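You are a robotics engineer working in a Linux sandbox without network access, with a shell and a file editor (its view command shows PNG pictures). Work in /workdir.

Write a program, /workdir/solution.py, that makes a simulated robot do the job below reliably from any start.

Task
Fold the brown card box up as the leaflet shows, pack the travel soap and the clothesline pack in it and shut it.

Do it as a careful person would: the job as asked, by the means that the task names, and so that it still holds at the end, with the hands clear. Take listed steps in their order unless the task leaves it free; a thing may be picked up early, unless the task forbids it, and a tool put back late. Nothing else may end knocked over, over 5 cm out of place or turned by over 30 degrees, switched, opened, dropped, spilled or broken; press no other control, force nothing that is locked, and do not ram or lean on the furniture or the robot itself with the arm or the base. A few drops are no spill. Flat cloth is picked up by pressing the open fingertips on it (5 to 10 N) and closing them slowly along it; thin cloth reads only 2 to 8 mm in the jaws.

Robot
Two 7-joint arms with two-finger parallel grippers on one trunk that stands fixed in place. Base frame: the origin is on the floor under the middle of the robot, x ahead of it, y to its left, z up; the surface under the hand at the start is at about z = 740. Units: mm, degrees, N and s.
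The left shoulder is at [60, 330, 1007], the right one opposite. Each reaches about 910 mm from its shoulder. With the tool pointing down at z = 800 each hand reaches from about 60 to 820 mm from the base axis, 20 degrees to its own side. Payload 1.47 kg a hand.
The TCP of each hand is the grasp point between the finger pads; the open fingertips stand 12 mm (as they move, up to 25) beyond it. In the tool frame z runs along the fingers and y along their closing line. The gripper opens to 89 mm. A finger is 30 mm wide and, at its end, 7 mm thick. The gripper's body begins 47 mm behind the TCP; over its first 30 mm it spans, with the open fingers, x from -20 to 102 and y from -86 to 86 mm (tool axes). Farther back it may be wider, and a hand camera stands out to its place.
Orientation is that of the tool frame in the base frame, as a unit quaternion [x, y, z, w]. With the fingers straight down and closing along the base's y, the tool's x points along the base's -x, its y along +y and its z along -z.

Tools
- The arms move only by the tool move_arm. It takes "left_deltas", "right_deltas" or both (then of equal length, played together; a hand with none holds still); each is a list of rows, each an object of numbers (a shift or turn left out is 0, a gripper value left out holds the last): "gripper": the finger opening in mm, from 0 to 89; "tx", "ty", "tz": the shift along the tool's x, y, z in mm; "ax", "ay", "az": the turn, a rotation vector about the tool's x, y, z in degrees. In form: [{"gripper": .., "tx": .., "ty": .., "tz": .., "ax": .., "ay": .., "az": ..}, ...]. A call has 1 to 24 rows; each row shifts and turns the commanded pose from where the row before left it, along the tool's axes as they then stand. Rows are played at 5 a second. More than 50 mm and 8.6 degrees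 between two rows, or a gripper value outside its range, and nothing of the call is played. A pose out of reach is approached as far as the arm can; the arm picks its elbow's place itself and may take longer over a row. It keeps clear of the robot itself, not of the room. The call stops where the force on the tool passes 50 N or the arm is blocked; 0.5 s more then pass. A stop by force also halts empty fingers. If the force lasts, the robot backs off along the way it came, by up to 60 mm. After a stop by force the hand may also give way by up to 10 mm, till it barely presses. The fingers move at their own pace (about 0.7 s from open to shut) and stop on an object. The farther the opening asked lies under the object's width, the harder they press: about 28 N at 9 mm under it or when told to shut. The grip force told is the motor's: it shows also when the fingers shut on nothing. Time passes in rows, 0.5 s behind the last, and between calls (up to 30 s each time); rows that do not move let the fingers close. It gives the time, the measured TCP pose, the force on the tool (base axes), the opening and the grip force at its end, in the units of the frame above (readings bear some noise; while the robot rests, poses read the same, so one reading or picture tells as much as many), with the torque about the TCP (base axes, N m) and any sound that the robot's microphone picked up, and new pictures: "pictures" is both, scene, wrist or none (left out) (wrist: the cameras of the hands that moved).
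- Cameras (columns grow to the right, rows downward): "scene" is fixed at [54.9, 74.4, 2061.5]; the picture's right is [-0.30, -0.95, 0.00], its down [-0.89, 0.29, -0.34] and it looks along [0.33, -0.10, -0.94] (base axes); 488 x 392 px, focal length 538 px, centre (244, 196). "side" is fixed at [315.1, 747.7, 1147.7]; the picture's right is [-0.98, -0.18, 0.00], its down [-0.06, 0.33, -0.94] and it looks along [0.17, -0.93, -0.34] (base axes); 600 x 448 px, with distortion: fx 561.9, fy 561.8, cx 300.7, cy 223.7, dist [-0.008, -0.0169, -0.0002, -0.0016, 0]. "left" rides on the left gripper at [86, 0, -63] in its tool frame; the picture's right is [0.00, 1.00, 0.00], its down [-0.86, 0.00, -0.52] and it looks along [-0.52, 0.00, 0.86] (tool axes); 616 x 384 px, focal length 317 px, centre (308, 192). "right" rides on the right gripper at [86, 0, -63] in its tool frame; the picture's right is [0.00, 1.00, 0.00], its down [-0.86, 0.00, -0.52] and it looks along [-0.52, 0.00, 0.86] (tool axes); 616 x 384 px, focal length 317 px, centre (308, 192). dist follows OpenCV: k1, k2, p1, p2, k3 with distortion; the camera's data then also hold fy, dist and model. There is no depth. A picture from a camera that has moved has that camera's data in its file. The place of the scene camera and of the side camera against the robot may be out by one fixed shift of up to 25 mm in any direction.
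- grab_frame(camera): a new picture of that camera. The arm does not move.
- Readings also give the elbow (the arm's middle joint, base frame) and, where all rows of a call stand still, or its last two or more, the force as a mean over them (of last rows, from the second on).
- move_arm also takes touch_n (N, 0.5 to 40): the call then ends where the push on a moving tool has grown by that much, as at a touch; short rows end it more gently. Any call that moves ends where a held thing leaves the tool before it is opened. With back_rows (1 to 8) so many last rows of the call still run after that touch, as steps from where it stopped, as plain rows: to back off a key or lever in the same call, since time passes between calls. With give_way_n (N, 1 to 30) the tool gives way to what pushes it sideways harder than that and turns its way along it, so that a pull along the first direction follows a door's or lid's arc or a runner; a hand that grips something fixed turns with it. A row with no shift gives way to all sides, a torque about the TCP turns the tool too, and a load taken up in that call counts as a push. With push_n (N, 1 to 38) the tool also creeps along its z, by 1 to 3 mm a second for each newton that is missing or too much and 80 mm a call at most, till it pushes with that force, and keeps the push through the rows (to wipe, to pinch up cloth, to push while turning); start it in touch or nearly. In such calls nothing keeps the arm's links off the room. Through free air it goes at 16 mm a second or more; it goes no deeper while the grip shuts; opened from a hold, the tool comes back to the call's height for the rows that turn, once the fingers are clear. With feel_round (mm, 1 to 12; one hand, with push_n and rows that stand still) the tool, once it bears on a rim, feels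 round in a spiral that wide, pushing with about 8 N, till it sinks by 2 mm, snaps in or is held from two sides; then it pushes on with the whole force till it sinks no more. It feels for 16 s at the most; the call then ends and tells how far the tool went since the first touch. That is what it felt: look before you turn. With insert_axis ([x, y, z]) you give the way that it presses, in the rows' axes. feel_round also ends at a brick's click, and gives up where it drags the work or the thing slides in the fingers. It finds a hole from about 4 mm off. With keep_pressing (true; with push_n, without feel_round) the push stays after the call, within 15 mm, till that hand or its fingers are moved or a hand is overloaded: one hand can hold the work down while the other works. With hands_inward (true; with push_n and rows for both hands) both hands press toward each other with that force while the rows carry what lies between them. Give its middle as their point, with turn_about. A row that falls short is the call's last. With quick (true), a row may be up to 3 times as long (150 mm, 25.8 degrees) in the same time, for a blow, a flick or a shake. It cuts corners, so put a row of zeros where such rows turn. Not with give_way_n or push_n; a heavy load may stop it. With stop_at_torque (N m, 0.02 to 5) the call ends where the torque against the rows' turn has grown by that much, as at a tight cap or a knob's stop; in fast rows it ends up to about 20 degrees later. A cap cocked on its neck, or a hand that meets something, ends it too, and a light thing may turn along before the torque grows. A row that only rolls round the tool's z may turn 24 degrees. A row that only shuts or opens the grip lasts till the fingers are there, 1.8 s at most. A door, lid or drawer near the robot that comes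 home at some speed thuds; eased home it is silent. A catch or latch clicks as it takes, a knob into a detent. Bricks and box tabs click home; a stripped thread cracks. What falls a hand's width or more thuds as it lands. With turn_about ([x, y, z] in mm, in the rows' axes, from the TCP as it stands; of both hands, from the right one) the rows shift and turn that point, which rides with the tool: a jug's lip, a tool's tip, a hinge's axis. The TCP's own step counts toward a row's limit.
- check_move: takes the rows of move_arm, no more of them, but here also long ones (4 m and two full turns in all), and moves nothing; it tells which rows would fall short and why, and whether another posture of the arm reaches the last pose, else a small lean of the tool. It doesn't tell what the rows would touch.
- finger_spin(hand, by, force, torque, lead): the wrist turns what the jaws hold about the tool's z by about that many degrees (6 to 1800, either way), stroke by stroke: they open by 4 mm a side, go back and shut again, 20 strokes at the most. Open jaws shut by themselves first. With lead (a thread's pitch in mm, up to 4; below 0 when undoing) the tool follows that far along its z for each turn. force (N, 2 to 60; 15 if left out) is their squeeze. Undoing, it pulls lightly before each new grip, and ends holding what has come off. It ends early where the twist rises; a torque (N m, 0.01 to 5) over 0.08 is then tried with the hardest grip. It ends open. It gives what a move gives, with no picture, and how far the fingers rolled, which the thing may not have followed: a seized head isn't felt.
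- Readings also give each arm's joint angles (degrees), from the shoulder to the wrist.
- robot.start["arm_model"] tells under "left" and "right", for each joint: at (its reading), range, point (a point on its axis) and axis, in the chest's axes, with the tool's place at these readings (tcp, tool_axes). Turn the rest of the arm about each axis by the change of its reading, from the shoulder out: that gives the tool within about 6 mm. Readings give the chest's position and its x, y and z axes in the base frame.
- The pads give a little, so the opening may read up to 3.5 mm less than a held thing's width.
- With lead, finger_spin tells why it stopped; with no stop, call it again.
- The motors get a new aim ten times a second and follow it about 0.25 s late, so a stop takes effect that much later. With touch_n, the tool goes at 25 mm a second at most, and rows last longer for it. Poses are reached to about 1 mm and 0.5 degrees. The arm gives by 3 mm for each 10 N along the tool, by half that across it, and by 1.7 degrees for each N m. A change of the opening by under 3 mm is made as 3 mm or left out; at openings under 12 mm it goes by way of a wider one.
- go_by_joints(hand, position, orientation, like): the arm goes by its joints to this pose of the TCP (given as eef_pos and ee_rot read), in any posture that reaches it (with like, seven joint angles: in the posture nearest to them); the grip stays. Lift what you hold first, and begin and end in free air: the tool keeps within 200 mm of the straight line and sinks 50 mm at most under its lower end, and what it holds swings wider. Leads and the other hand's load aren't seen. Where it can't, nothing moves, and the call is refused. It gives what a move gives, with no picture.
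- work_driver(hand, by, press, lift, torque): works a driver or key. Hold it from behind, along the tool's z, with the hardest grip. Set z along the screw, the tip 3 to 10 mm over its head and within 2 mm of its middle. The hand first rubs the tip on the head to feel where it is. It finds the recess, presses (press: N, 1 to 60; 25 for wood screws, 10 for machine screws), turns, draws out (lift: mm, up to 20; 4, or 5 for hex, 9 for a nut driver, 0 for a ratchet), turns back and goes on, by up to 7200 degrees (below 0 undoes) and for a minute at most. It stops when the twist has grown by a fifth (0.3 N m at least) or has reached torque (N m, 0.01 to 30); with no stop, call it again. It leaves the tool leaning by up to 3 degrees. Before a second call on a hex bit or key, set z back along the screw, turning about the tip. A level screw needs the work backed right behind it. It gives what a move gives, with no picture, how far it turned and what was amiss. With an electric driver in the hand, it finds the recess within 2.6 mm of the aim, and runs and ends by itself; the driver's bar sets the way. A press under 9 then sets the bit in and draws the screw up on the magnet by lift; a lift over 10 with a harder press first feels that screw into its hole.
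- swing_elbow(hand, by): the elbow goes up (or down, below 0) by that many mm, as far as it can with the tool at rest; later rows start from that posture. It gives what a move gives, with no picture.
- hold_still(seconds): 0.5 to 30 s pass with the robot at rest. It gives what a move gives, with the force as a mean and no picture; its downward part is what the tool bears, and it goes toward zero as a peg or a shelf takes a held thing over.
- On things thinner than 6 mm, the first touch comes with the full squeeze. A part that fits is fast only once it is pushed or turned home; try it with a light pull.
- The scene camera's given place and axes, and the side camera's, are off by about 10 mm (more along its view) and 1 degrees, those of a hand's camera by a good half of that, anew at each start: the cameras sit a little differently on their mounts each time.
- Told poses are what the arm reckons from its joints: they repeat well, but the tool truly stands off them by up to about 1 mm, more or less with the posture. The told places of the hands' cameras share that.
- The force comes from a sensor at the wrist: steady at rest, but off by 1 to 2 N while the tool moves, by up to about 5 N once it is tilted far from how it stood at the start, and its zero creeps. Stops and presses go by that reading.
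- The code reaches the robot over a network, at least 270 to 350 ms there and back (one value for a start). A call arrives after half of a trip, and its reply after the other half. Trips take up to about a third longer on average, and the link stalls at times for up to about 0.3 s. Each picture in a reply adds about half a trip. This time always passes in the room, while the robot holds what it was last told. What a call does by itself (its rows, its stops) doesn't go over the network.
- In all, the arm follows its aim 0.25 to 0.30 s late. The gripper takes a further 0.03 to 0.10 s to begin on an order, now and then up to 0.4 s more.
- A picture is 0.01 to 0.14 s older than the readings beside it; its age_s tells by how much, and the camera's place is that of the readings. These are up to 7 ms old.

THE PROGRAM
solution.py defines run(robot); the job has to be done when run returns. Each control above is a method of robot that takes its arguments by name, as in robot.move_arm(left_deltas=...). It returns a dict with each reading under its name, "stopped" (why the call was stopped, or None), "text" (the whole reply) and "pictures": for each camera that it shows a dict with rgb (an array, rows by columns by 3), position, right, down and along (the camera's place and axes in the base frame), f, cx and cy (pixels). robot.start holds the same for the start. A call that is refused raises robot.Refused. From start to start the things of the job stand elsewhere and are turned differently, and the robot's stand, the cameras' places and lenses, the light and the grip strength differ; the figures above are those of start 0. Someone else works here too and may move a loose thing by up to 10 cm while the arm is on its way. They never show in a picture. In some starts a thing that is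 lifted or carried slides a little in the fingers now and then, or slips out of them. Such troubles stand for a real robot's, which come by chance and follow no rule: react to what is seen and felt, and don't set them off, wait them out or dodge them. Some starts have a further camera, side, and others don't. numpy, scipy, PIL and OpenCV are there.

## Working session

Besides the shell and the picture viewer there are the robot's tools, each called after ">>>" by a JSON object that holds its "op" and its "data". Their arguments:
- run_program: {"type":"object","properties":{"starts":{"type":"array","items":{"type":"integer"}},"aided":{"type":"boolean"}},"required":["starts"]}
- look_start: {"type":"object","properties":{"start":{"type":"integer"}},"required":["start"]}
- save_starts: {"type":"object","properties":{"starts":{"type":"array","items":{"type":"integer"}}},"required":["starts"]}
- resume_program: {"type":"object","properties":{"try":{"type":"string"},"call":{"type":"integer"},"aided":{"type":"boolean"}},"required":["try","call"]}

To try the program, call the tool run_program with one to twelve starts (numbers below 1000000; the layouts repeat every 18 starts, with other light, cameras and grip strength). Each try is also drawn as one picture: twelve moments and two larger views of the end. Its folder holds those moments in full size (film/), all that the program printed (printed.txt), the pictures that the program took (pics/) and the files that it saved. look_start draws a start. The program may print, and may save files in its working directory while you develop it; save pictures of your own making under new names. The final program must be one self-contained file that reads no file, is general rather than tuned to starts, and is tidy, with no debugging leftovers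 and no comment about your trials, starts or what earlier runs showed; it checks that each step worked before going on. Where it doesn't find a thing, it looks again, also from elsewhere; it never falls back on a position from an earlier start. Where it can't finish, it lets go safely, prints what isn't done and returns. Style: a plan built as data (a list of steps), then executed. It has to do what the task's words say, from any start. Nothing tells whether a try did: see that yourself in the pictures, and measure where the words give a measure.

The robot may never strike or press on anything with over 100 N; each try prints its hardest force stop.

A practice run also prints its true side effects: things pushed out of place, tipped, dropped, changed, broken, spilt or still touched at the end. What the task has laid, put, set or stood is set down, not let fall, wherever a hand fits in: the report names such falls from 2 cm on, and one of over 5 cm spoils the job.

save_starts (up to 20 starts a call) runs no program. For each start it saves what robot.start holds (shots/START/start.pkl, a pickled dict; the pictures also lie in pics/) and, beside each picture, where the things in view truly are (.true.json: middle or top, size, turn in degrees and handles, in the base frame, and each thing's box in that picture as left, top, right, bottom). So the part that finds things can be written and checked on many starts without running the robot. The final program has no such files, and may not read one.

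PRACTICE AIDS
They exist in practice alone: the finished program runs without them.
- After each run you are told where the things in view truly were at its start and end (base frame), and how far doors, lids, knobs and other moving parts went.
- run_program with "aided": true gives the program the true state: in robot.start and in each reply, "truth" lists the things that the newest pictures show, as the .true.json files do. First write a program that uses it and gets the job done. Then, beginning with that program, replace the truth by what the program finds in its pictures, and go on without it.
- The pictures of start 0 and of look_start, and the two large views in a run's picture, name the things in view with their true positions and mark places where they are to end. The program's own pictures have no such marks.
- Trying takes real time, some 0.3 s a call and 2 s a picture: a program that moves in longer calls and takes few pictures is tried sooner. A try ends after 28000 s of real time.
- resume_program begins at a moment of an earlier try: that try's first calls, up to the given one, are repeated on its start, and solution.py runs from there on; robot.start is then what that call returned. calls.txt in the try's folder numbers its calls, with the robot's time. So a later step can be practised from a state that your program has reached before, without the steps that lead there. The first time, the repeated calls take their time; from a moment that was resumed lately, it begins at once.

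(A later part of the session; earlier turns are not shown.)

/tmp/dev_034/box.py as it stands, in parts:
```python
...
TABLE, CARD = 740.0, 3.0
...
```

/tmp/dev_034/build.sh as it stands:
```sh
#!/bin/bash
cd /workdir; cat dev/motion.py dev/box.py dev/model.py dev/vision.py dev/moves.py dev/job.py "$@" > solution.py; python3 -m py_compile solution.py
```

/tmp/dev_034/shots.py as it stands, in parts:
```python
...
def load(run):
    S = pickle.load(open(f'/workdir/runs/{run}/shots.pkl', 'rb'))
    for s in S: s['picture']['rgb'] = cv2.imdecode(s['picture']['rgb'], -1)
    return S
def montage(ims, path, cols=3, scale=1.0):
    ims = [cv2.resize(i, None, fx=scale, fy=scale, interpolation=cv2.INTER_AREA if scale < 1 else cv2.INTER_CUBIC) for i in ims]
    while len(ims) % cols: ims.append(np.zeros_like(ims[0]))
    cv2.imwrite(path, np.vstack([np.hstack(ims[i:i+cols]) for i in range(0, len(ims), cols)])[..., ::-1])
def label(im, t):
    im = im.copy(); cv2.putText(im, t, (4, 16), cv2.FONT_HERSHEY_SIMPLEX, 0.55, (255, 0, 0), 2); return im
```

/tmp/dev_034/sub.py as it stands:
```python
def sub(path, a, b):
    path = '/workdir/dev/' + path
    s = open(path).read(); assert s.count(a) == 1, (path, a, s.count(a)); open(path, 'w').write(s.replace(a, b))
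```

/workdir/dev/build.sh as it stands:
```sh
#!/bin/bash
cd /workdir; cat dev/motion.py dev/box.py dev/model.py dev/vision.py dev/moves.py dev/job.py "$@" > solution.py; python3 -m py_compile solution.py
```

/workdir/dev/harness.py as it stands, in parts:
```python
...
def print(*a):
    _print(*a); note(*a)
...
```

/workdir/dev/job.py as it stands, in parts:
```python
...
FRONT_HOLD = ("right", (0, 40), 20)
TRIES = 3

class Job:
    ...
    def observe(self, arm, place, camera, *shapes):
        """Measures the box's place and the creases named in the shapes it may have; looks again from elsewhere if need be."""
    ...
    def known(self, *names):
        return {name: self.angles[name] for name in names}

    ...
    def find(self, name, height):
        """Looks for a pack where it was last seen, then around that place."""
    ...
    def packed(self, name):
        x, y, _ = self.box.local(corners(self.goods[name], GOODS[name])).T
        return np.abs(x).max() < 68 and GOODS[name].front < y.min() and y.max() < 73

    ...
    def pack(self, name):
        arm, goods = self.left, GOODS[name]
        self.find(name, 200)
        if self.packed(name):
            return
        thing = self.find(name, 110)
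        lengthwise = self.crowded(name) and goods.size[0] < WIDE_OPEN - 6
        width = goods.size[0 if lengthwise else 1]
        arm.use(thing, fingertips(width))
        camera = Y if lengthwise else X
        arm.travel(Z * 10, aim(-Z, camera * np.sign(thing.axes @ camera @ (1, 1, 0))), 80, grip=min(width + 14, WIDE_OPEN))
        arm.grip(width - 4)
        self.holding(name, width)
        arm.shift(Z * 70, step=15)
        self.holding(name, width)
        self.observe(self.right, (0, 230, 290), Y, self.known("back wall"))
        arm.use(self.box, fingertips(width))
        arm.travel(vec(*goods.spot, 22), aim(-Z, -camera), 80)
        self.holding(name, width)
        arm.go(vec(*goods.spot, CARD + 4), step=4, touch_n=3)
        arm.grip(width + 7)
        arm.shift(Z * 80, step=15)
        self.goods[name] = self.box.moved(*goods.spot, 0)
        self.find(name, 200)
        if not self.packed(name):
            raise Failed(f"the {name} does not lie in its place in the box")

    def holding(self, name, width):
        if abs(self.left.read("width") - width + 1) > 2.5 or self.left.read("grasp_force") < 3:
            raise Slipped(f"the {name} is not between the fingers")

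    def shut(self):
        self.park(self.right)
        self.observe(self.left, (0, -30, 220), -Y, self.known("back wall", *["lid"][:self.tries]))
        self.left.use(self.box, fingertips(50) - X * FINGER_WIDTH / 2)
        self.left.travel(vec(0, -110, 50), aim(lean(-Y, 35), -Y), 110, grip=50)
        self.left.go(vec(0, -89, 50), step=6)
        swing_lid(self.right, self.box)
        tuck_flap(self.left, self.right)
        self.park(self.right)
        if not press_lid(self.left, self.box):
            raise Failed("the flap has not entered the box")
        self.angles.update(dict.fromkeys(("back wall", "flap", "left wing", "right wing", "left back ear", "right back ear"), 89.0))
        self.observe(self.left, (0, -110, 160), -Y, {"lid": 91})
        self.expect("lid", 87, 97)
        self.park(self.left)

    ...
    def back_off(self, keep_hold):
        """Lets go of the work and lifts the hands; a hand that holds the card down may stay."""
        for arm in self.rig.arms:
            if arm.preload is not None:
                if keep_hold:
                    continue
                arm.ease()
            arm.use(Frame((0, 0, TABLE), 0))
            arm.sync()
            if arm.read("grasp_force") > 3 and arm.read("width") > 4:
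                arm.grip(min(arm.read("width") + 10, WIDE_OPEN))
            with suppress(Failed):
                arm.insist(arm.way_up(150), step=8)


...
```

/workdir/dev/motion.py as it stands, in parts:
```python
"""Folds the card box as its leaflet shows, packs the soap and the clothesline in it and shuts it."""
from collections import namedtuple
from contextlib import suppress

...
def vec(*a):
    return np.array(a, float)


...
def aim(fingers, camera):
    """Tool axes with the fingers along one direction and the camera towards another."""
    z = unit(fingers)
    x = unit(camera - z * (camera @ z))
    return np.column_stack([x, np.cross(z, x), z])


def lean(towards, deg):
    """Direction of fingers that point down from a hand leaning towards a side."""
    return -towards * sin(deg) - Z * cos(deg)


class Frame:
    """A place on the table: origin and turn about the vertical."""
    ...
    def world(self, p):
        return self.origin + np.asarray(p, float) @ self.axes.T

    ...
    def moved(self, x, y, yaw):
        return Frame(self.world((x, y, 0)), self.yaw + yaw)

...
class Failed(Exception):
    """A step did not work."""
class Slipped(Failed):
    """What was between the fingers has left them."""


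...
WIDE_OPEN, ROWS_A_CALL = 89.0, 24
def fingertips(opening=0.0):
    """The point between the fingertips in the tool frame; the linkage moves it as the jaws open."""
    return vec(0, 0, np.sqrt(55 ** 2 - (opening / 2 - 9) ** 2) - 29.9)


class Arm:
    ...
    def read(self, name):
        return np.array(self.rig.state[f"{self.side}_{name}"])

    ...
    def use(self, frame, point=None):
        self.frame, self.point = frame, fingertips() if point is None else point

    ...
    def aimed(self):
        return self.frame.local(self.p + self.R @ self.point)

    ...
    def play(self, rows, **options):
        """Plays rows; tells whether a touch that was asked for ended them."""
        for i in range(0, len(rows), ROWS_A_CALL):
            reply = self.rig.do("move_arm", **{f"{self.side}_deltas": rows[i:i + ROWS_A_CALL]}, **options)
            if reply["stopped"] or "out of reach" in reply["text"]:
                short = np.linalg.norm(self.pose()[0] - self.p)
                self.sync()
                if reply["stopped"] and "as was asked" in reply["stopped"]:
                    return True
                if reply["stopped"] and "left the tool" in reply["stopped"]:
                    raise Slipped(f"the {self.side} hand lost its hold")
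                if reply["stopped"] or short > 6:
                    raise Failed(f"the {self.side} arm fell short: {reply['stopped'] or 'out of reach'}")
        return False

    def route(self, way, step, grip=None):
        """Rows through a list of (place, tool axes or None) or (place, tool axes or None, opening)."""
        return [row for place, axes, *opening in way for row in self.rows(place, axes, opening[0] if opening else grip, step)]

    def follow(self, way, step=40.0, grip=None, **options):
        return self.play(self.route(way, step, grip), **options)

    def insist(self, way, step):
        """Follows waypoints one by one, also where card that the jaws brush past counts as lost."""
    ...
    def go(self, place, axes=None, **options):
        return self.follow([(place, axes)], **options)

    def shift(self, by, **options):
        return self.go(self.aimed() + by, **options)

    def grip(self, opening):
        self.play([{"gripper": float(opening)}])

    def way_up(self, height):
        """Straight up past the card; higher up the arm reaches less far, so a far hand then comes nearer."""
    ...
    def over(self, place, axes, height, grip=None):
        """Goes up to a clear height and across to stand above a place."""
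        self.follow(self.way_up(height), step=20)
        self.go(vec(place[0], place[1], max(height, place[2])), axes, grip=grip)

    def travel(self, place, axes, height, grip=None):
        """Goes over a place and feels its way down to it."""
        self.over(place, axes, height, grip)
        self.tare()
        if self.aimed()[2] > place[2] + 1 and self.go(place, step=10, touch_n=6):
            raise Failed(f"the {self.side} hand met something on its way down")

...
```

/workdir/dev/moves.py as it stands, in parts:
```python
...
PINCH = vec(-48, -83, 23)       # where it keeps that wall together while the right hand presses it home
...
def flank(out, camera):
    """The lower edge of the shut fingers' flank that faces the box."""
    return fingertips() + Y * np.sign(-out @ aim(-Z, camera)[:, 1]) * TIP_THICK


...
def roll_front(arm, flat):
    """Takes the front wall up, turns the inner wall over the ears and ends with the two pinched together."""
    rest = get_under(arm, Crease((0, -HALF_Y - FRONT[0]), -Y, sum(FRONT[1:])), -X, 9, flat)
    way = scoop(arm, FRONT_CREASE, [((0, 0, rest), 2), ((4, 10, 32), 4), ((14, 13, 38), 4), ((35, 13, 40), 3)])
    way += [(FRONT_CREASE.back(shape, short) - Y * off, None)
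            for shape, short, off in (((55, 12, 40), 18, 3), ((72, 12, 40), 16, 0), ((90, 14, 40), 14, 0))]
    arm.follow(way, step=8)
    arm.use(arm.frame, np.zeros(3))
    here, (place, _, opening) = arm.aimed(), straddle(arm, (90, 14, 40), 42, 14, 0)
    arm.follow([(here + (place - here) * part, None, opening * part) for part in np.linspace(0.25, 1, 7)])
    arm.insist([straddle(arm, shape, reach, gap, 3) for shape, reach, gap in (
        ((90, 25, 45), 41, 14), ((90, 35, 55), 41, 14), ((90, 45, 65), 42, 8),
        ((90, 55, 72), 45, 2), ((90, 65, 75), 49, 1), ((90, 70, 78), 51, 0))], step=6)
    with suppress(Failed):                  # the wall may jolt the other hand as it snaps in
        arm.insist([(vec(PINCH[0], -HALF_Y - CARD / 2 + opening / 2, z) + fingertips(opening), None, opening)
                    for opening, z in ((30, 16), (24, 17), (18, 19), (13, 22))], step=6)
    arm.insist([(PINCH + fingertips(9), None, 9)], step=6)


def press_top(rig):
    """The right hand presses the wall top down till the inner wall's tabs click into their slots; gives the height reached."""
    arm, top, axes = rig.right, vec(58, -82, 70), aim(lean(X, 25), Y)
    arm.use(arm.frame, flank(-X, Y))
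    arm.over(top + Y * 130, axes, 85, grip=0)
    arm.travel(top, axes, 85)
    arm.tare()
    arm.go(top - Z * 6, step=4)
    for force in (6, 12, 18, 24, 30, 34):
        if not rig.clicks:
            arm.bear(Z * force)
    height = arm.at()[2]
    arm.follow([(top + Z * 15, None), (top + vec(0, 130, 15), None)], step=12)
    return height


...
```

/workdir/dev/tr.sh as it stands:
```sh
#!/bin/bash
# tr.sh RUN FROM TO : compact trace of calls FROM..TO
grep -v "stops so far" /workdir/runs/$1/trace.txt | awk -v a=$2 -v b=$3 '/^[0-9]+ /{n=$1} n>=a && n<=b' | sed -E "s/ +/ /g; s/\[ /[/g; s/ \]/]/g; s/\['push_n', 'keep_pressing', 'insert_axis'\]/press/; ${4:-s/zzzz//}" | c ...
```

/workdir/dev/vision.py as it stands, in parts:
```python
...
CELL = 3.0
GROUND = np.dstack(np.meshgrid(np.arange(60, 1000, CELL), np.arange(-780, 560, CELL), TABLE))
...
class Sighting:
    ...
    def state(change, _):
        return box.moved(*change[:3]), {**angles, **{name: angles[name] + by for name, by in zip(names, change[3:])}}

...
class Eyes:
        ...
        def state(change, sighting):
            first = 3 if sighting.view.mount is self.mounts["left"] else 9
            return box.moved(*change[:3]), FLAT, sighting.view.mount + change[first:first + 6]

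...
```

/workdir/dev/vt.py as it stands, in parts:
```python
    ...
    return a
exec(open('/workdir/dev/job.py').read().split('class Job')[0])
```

```bash
cd /workdir && cat > /tmp/ed4.py <<'E'
exec(open('/workdir/dev/sub.py').read())
sub('motion.py','''from collections import namedtuple
''','''import re
from collections import namedtuple
''')
sub('motion.py','''    """What was between the fingers has left them."""
''','''    """What was between a hand's fingers has left them, in a certain row of a move."""

    def __init__(self, side, row=0):
        super().__init__(f"the {side} hand lost its hold")
        self.side, self.row = side, row
''')
sub('motion.py','''                    raise Slipped(f"the {self.side} hand lost its hold")
''','''                    row, side = re.search(r"row (\\d+) \\((left|right)|$", reply["stopped"]).groups()
                    raise Slipped(side or self.side, i + int(row or 0))
''')
sub('motion.py','''        return self.play(self.route(way, step, grip), **options)
''','''        """Follows waypoints; goes on where only the other hand's hold has ended the move."""
        legs = [self.route([point], step, grip) for point in way]
        try:
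            return self.play(sum(legs, []), **options)
        except Slipped as slip:
            if slip.side == self.side:
                raise
            return self.follow(way[np.searchsorted(np.cumsum([len(leg) for leg in legs]), slip.row):], step, grip, **options)
''')
sub('moves.py','''    arm.insist([(PINCH + fingertips(9), None, 9)], step=6)
''','''    arm.insist([(PINCH + fingertips(9) - Z * down, None, 9) for down in (0, 7)], step=4)
''')
sub('moves.py','''    arm, top, axes = rig.right, vec(58, -82, 70), aim(lean(X, 25), Y)
    arm.use(arm.frame, flank(-X, Y))
    arm.over(top + Y * 130, axes, 85, grip=0)
    arm.travel(top, axes, 85)
''','''    arm, top, behind, axes = rig.right, vec(58, -82, 70), vec(58, 110, 90), aim(lean(X, 20), -Y)
    arm.use(arm.frame)
    arm.over(behind, None, 90, grip=0)
    arm.use(arm.frame, flank(-X, -Y))
    arm.go(behind, axes)
    arm.travel(top, axes, 85)
''')
sub('moves.py','''[(top + Z * 15, None), (top + vec(0, 130, 15), None)], step=12)''','''[(top + Z * 15, None), (behind, None)], step=15)''')
sub('job.py','''            if arm.read("grasp_force") > 3 and arm.read("width") > 4:
                arm.grip(min(arm.read("width") + 10, WIDE_OPEN))
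            with suppress(Failed):
                arm.insist(arm.way_up(150), step=8)
''','''            with suppress(Failed):
                if arm.read("width") > 4:
                    arm.insist([(arm.aimed(), None, np.clip(arm.read("width") + 10, 30, WIDE_OPEN))], step=8)
                arm.insist(arm.way_up(150), step=8)
''')
s=open('/workdir/dev/job.py').read()
a,b=s.index('        arm.use(thing, fingertips(width))'),s.index('    def shut(self):')
s=s[:a]+'''        camera = Y if lengthwise else X
        axes = aim(-Z, camera * np.sign(thing.axes @ camera @ (1, 1, 0)))
        arm.use(thing, fingertips(width))
        arm.travel(Z * 10, axes, 80, grip=min(width + 14, WIDE_OPEN))
        arm.grip(width - 4)
        try:
            self.check_hold(width)
            arm.shift(Z * 70, step=15)
            self.check_hold(width)
            self.observe(self.right, (0, 230, 290), Y, self.known("back wall"))
            self.set_down(self.box, vec(*goods.spot, CARD + 4), aim(-Z, -camera), width)
        except Failed:
            if self.holds(width):
                self.set_down(thing, Z * 7, axes, width)
            raise
        self.goods[name] = self.box.moved(*goods.spot, 0)
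        self.find(name, 200)
        if not self.packed(name):
            raise Failed(f"the {name} does not lie in its place in the box")

    def holds(self, width):
        return abs(self.left.read("width") - width + 1) < 2.5 and self.left.read("grasp_force") > 3

    def check_hold(self, width):
        if not self.holds(width):
            raise Slipped("left")

    def set_down(self, frame, place, axes, width):
        arm = self.left
        arm.use(frame, fingertips(width))
        arm.travel(place + Z * 15, axes, 80)
        self.check_hold(width)
        arm.go(place, step=4, touch_n=3)
        arm.grip(width + 7)
        arm.shift(Z * 80, step=15)

'''+s[b:]
open('/workdir/dev/job.py','w').write(s)
E
python /tmp/ed4.py && dev/build.sh dev/harness.py; grep -h "left the tool" runs/03[3-6]*/log.txt | sed 's/.*>> [0-9]* //' | sed 's/row [0-9]*/row N/' | sort | uniq -c; dev/tr.sh 036_start40 186 193 's/rb=[0-9]* lb=[0-9]*//; s/rf=90 lf=90//';  awk '/## pack the clothes/,/## see that/' runs/034_start26/trace.txt | grep -v "stops so far" | sed -E 's/ +/ /g; s/R=.*box/box/' | cut -c1-170 | head -40
```

```text
     16 stopped in row N (left hand): the held thing left the tool; the commanded pose is now the measured one
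      4 stopped in row N (right hand): the held thing left the tool; the commanded pose is now the measured one
186 move l [-48.1 -71.7 43.4] d[0.1 -1.3 -2.6] F[1.4 -1.2 4.3] w31.2 q4=53 q7=51 H[1. 3.7 28.7] R=90 L=90  rf=91 lf=91 F=90 T=98 I=53 box 465,-280,180
187 move l [-48.5 -73.8 43.4] d[0.5 -2.2 -1.4] F[-0.9 2.1 1.3] w27.7 q4=53 q7=51 H[1.6 4.1 28.2] R=90 L=90   F=89 T=96 I=60 box 465,-280,180
188 move l [-48.4 -76.7 42.9] d[0.4 -2.3 1.2] F[-1.9 3.7 -3.6] w22.4 q4=55 q7=51 H[1.3 3.4 28.2] R=90 L=90   F=89 T=92 I=71 box 465,-280,180
189 move l [-47.6 -79.5 43.9] d[-0.4 -2. 3.1] F[-1.3 2.8 -5.7] w17.1 q4=57 q7=51 H[1.9 3.1 29.6] R=90 L=90   F=89 T=78 I=91 box 465,-280,-180
190 move l [-48.4 -83. 47.9] d[0.4 0. 0.] F[1.1 -1.4 -2.4] w10.3 q4=57 q7=51 H[1. 3. 29.1] R=90 L=89   F=90 T=78 I=101 box 465,-280,-180
191 move r [-1.1 39.6 23.7] d[-6.9 3.7 13.7] F[0.3 0.2 0.] w0.0 q4=140 q7=65 R=90 L=89   F=90 T=80 I=99 box 465,-281,180
# >> 191 heard: click, click
192 move r [5.9 27.6 85.1] d[-0.2 0.9 -0.1] F[0.2 -0.1 0.3] w0.0 q4=138 q7=64 R=90 L=89   F=90 T=80 I=99 box 465,-281,180
193 move r [57.4 47.8 85.1] d[0.6 0.2 -0.1] F[0.7 0.4 0.3] w0.0 q4=168 q7=50 R=90 L=89   F=90 T=80 I=99 box 465,-281,180
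# ## pack the clothesline pack | call 354 t 843 | box 534,-28,-180
355 move l [ -0.4 -0.3 199.5] d[0.4 0.3 0.5] F[ 0. -0.3 0.9] w88.8 q4=93 q7=104 box 534,-28,-180
356 grab ['camera'] box 534,-28,-180
 goods (80, 50, 17) [536.7 -68. -1.3]
 goods (90, 45, 17) [604.9 138.7 90.3]
357 move l [ 0.5 0.2 110. ] d[-0.5 -0.2 0. ] F[0.1 0.4 0.6] w88.8 q4=99 q7=103 box 534,-28,-180
358 grab ['camera'] box 534,-28,-180
 goods (80, 50, 17) [535.9 -70.8 179.6]
 goods (90, 45, 17) [604.7 138.3 90.3]
359 move l [ 0.1 0.6 80.9] d[-0.1 -0.6 -0.9] F[ 0.3 -0. 0.8] w58.8 q4=100 q7=103 box 534,-28,-180
360 move ['touch_n'] l [ 0.2 -0.2 10.9] d[-0.2 0.2 -0.9] F[ 0.3 -0.5 1.5] w58.8 q4=101 q7=100 box 534,-28,-180
361 move l [ 0.1 0.8 10.1] d[-0.1 -0.8 -0.1] F[ 0.2 -0.2 0.1] w40.8 q4=102 q7=100 box 534,-28,-180
# pack the clothesline pack: the clothesline pack is not between the fingers
362 move l [604.5 138.6 150. ] d[-0.6 -0.2 -0. ] F[0. 0. 0.] w40.8 q4=96 q7=104 box 534,-28,-180
363 move l [ -0.2 0.2 199.8] d[-0.1 0.1 0.2] F[-0.1 -0.2 0.1] w40.8 q4=93 q7=104 box 534,-28,-180
364 move l [ 0.3 -0.2 200.2] d[-0.3 0.2 -0.2] F[ 0. 0.1 -0.1] w88.8 q4=92 q7=104 box 534,-28,-180
365 grab ['camera'] box 534,-28,-180
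 goods (80, 50, 17) [536.6 -68.6 -1.4]
 goods (90, 45, 17) [534.5 138.4 92.4]
366 move l [ -0.3 0.2 110. ] d[ 0.3 -0.2 0. ] F[ 0. -0.1 0.3] w88.8 q4=117 q7=107 box 534,-28,-180
367 grab ['camera'] box 534,-28,-180
 goods (80, 50, 17) [536.3 -69.9 2. ]
 goods (90, 45, 17) [535.1 138.2 92.2]
368 move l [-0.1 -0.2 79.7] d[0.1 0.2 0.3] F[-0. -0.2 -0.2] w58.8 q4=117 q7=108 box 534,-28,-180
369 move ['touch_n'] l [0. 0.3 9.4] d[-0. -0.3 0.6] F[ 0.1 -0. 0.2] w58.8 q4=118 q7=105 box 534,-28,-180
370 move l [0. 0.3 9.7] d[-0. -0.3 0.3] F[-0.1 0.2 0.3] w44.4 q4=118 q7=105 box 534,-28,-180
371 move l [-0.4 -0.2 79. ] d[0.4 0.2 1. ] F[-0.1 0.2 -0.2] w44.4 q4=117 q7=108 box 534,-28,-180
372 move r [ 0.4 230.3 289.8] d[-0.4 -0.3 0.2] F[-1.9 1.2 1.3] w88.8 q4=106 q7=98 box 534,-28,-180
373 grab ['camera'] box 534,-28,-180
# fit[45] 533,-28,180.3 d[ 0.7 -0.4 0.3] q=0.45 B=24.6/26 0.7s
374 move l [ -0.4 -26.2 79.2] d[0.4 1.2 0.8] F[ 0.2 -0.2 -0.3] w44.4 q4=100 q7=35 box 534,-28,-180
375 move ['touch_n'] l [ 0.7 -25.5 20.7] d[-0.7 0.5 1.3] F[0.1 0.1 0. ] w44.4 q4=102 q7=35 box 534,-28,-180
376 move ['touch_n'] l [ -0.3 -26. 7.5] d[ 0.3 1. -0.5] F[0. 0.4 0.5] w44.4 q4=102 q7=34 box 534,-28,-180
377 move l [ -0.2 -26.1 7.5] d[-0.1 0.1 -0. ] F[0.1 0.2 0.4] w52.0 q4=101 q7=34 box 534,-28,-180
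378 move l [ 0.1 -25.9 87.6] d[-0.4 -0.1 -0.1] F[-0.2 0.2 0.3] w52.0 q4=99 q7=35 box 534,-28,-180
379 move l [ -0.5 0.8 200.2] d[ 0.6 0.1 -0.2] F[ 0. -0.1 0.4] w52.0 q4=92 q7=35 box 534,-28,-180
380 move l [ -0.5 -0.4 200. ] d[0.5 0.4 0. ] F[ 0. -0.1 0.4] w88.8 q4=93 q7=122 box 534,-28,-180
381 grab ['camera'] box 534,-28,-180
 goods (80, 50, 17) [535.4 -68.8 1. ]
 goods (90, 45, 17) [534.8 -2. 0.9]
```

```bash
cd /workdir && cat > /tmp/ed5.py <<'E'
exec(open('/workdir/dev/sub.py').read())
sub('moves.py','''    arm, top, behind, axes = rig.right, vec(58, -82, 70), vec(58, 110, 90), aim(lean(X, 20), -Y)
''','''    arm, top, behind, upright = rig.right, vec(58, -82, 70), vec(58, 110, 90), aim(-Z, -Y)
''')
sub('moves.py','''    arm.go(behind, axes)
    arm.travel(top, axes, 85)
''','''    arm.go(behind, upright)
    arm.travel(top, aim(lean(X, 20), -Y), 85)
''')
sub('moves.py','(behind, None)], step=15)','(behind, upright)], step=15)')
sub('job.py','TRIES = 3','TRIES = 4')
E
python /tmp/ed5.py; cat > /tmp/t4.py <<'E'
exec(open('/workdir/dev/vt.py').read())
import pickle
ims=[]
for run in ('036_start46','036_start40','036_start19','034_start28'):
    st=pickle.load(open(f'/workdir/runs/{run}/state.pkl','rb'))
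    tk=np.unpackbits(st[0]['taken'])[:GROUND.shape[0]*GROUND.shape[1]].reshape(GROUND.shape[:2])
    im=np.dstack([200-150*tk]*3).astype(np.uint8).copy()
    for s,ys,c in ((st[1],(-250,380),(255,0,0)),(st[-1],(-100,380),(0,0,255))):
        if s['goal']:
            f=Frame(*s['goal']); P=f.world([(-185,ys[0],0),(180,ys[0],0),(180,ys[1],0),(-185,ys[1],0)])
            cv2.polylines(im,[np.round((P[:,:2]-(60,-780))/CELL).astype(np.int32)],True,c,1); print(run,f.origin)
    ims.append(label(im,run))
montage(ims,'/workdir/view/a.png',4)
E
python /tmp/t4.py
```

```text
036_start46 [ 426. -180.  740.]
036_start46 [ 426. -180.  740.]
036_start40 [ 459. -279.  740.]
036_start40 [ 450. -129.  740.]
036_start19 [ 459. -180.  740.]
036_start19 [450. -30. 740.]
034_start28 [ 429. -180.  740.]
034_start28 [ 429. -180.  740.]
```

View /workdir/view/a.png

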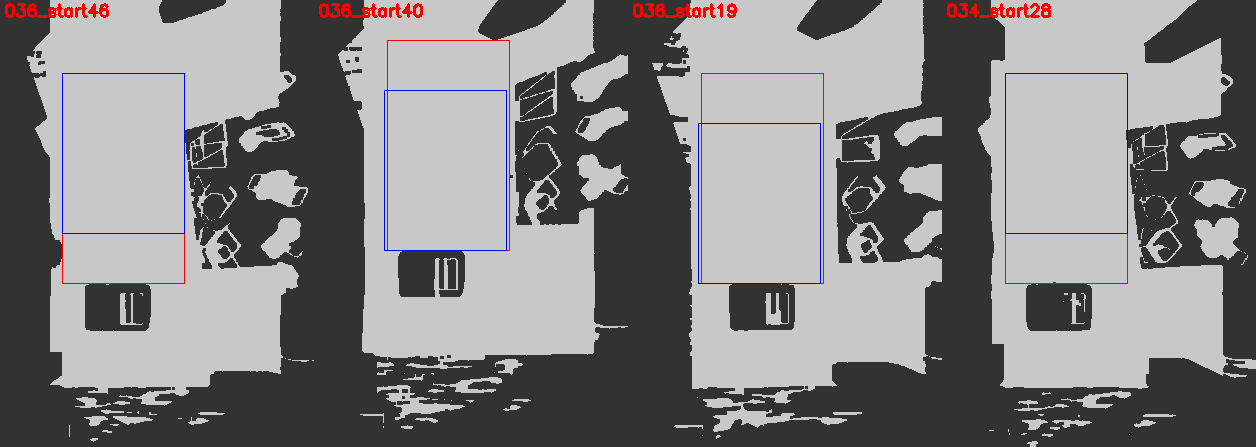

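```bash
cd /workdir && dev/build.sh dev/harness.py && cp -r dev /tmp/dev_037
```

```text
(no output)
```

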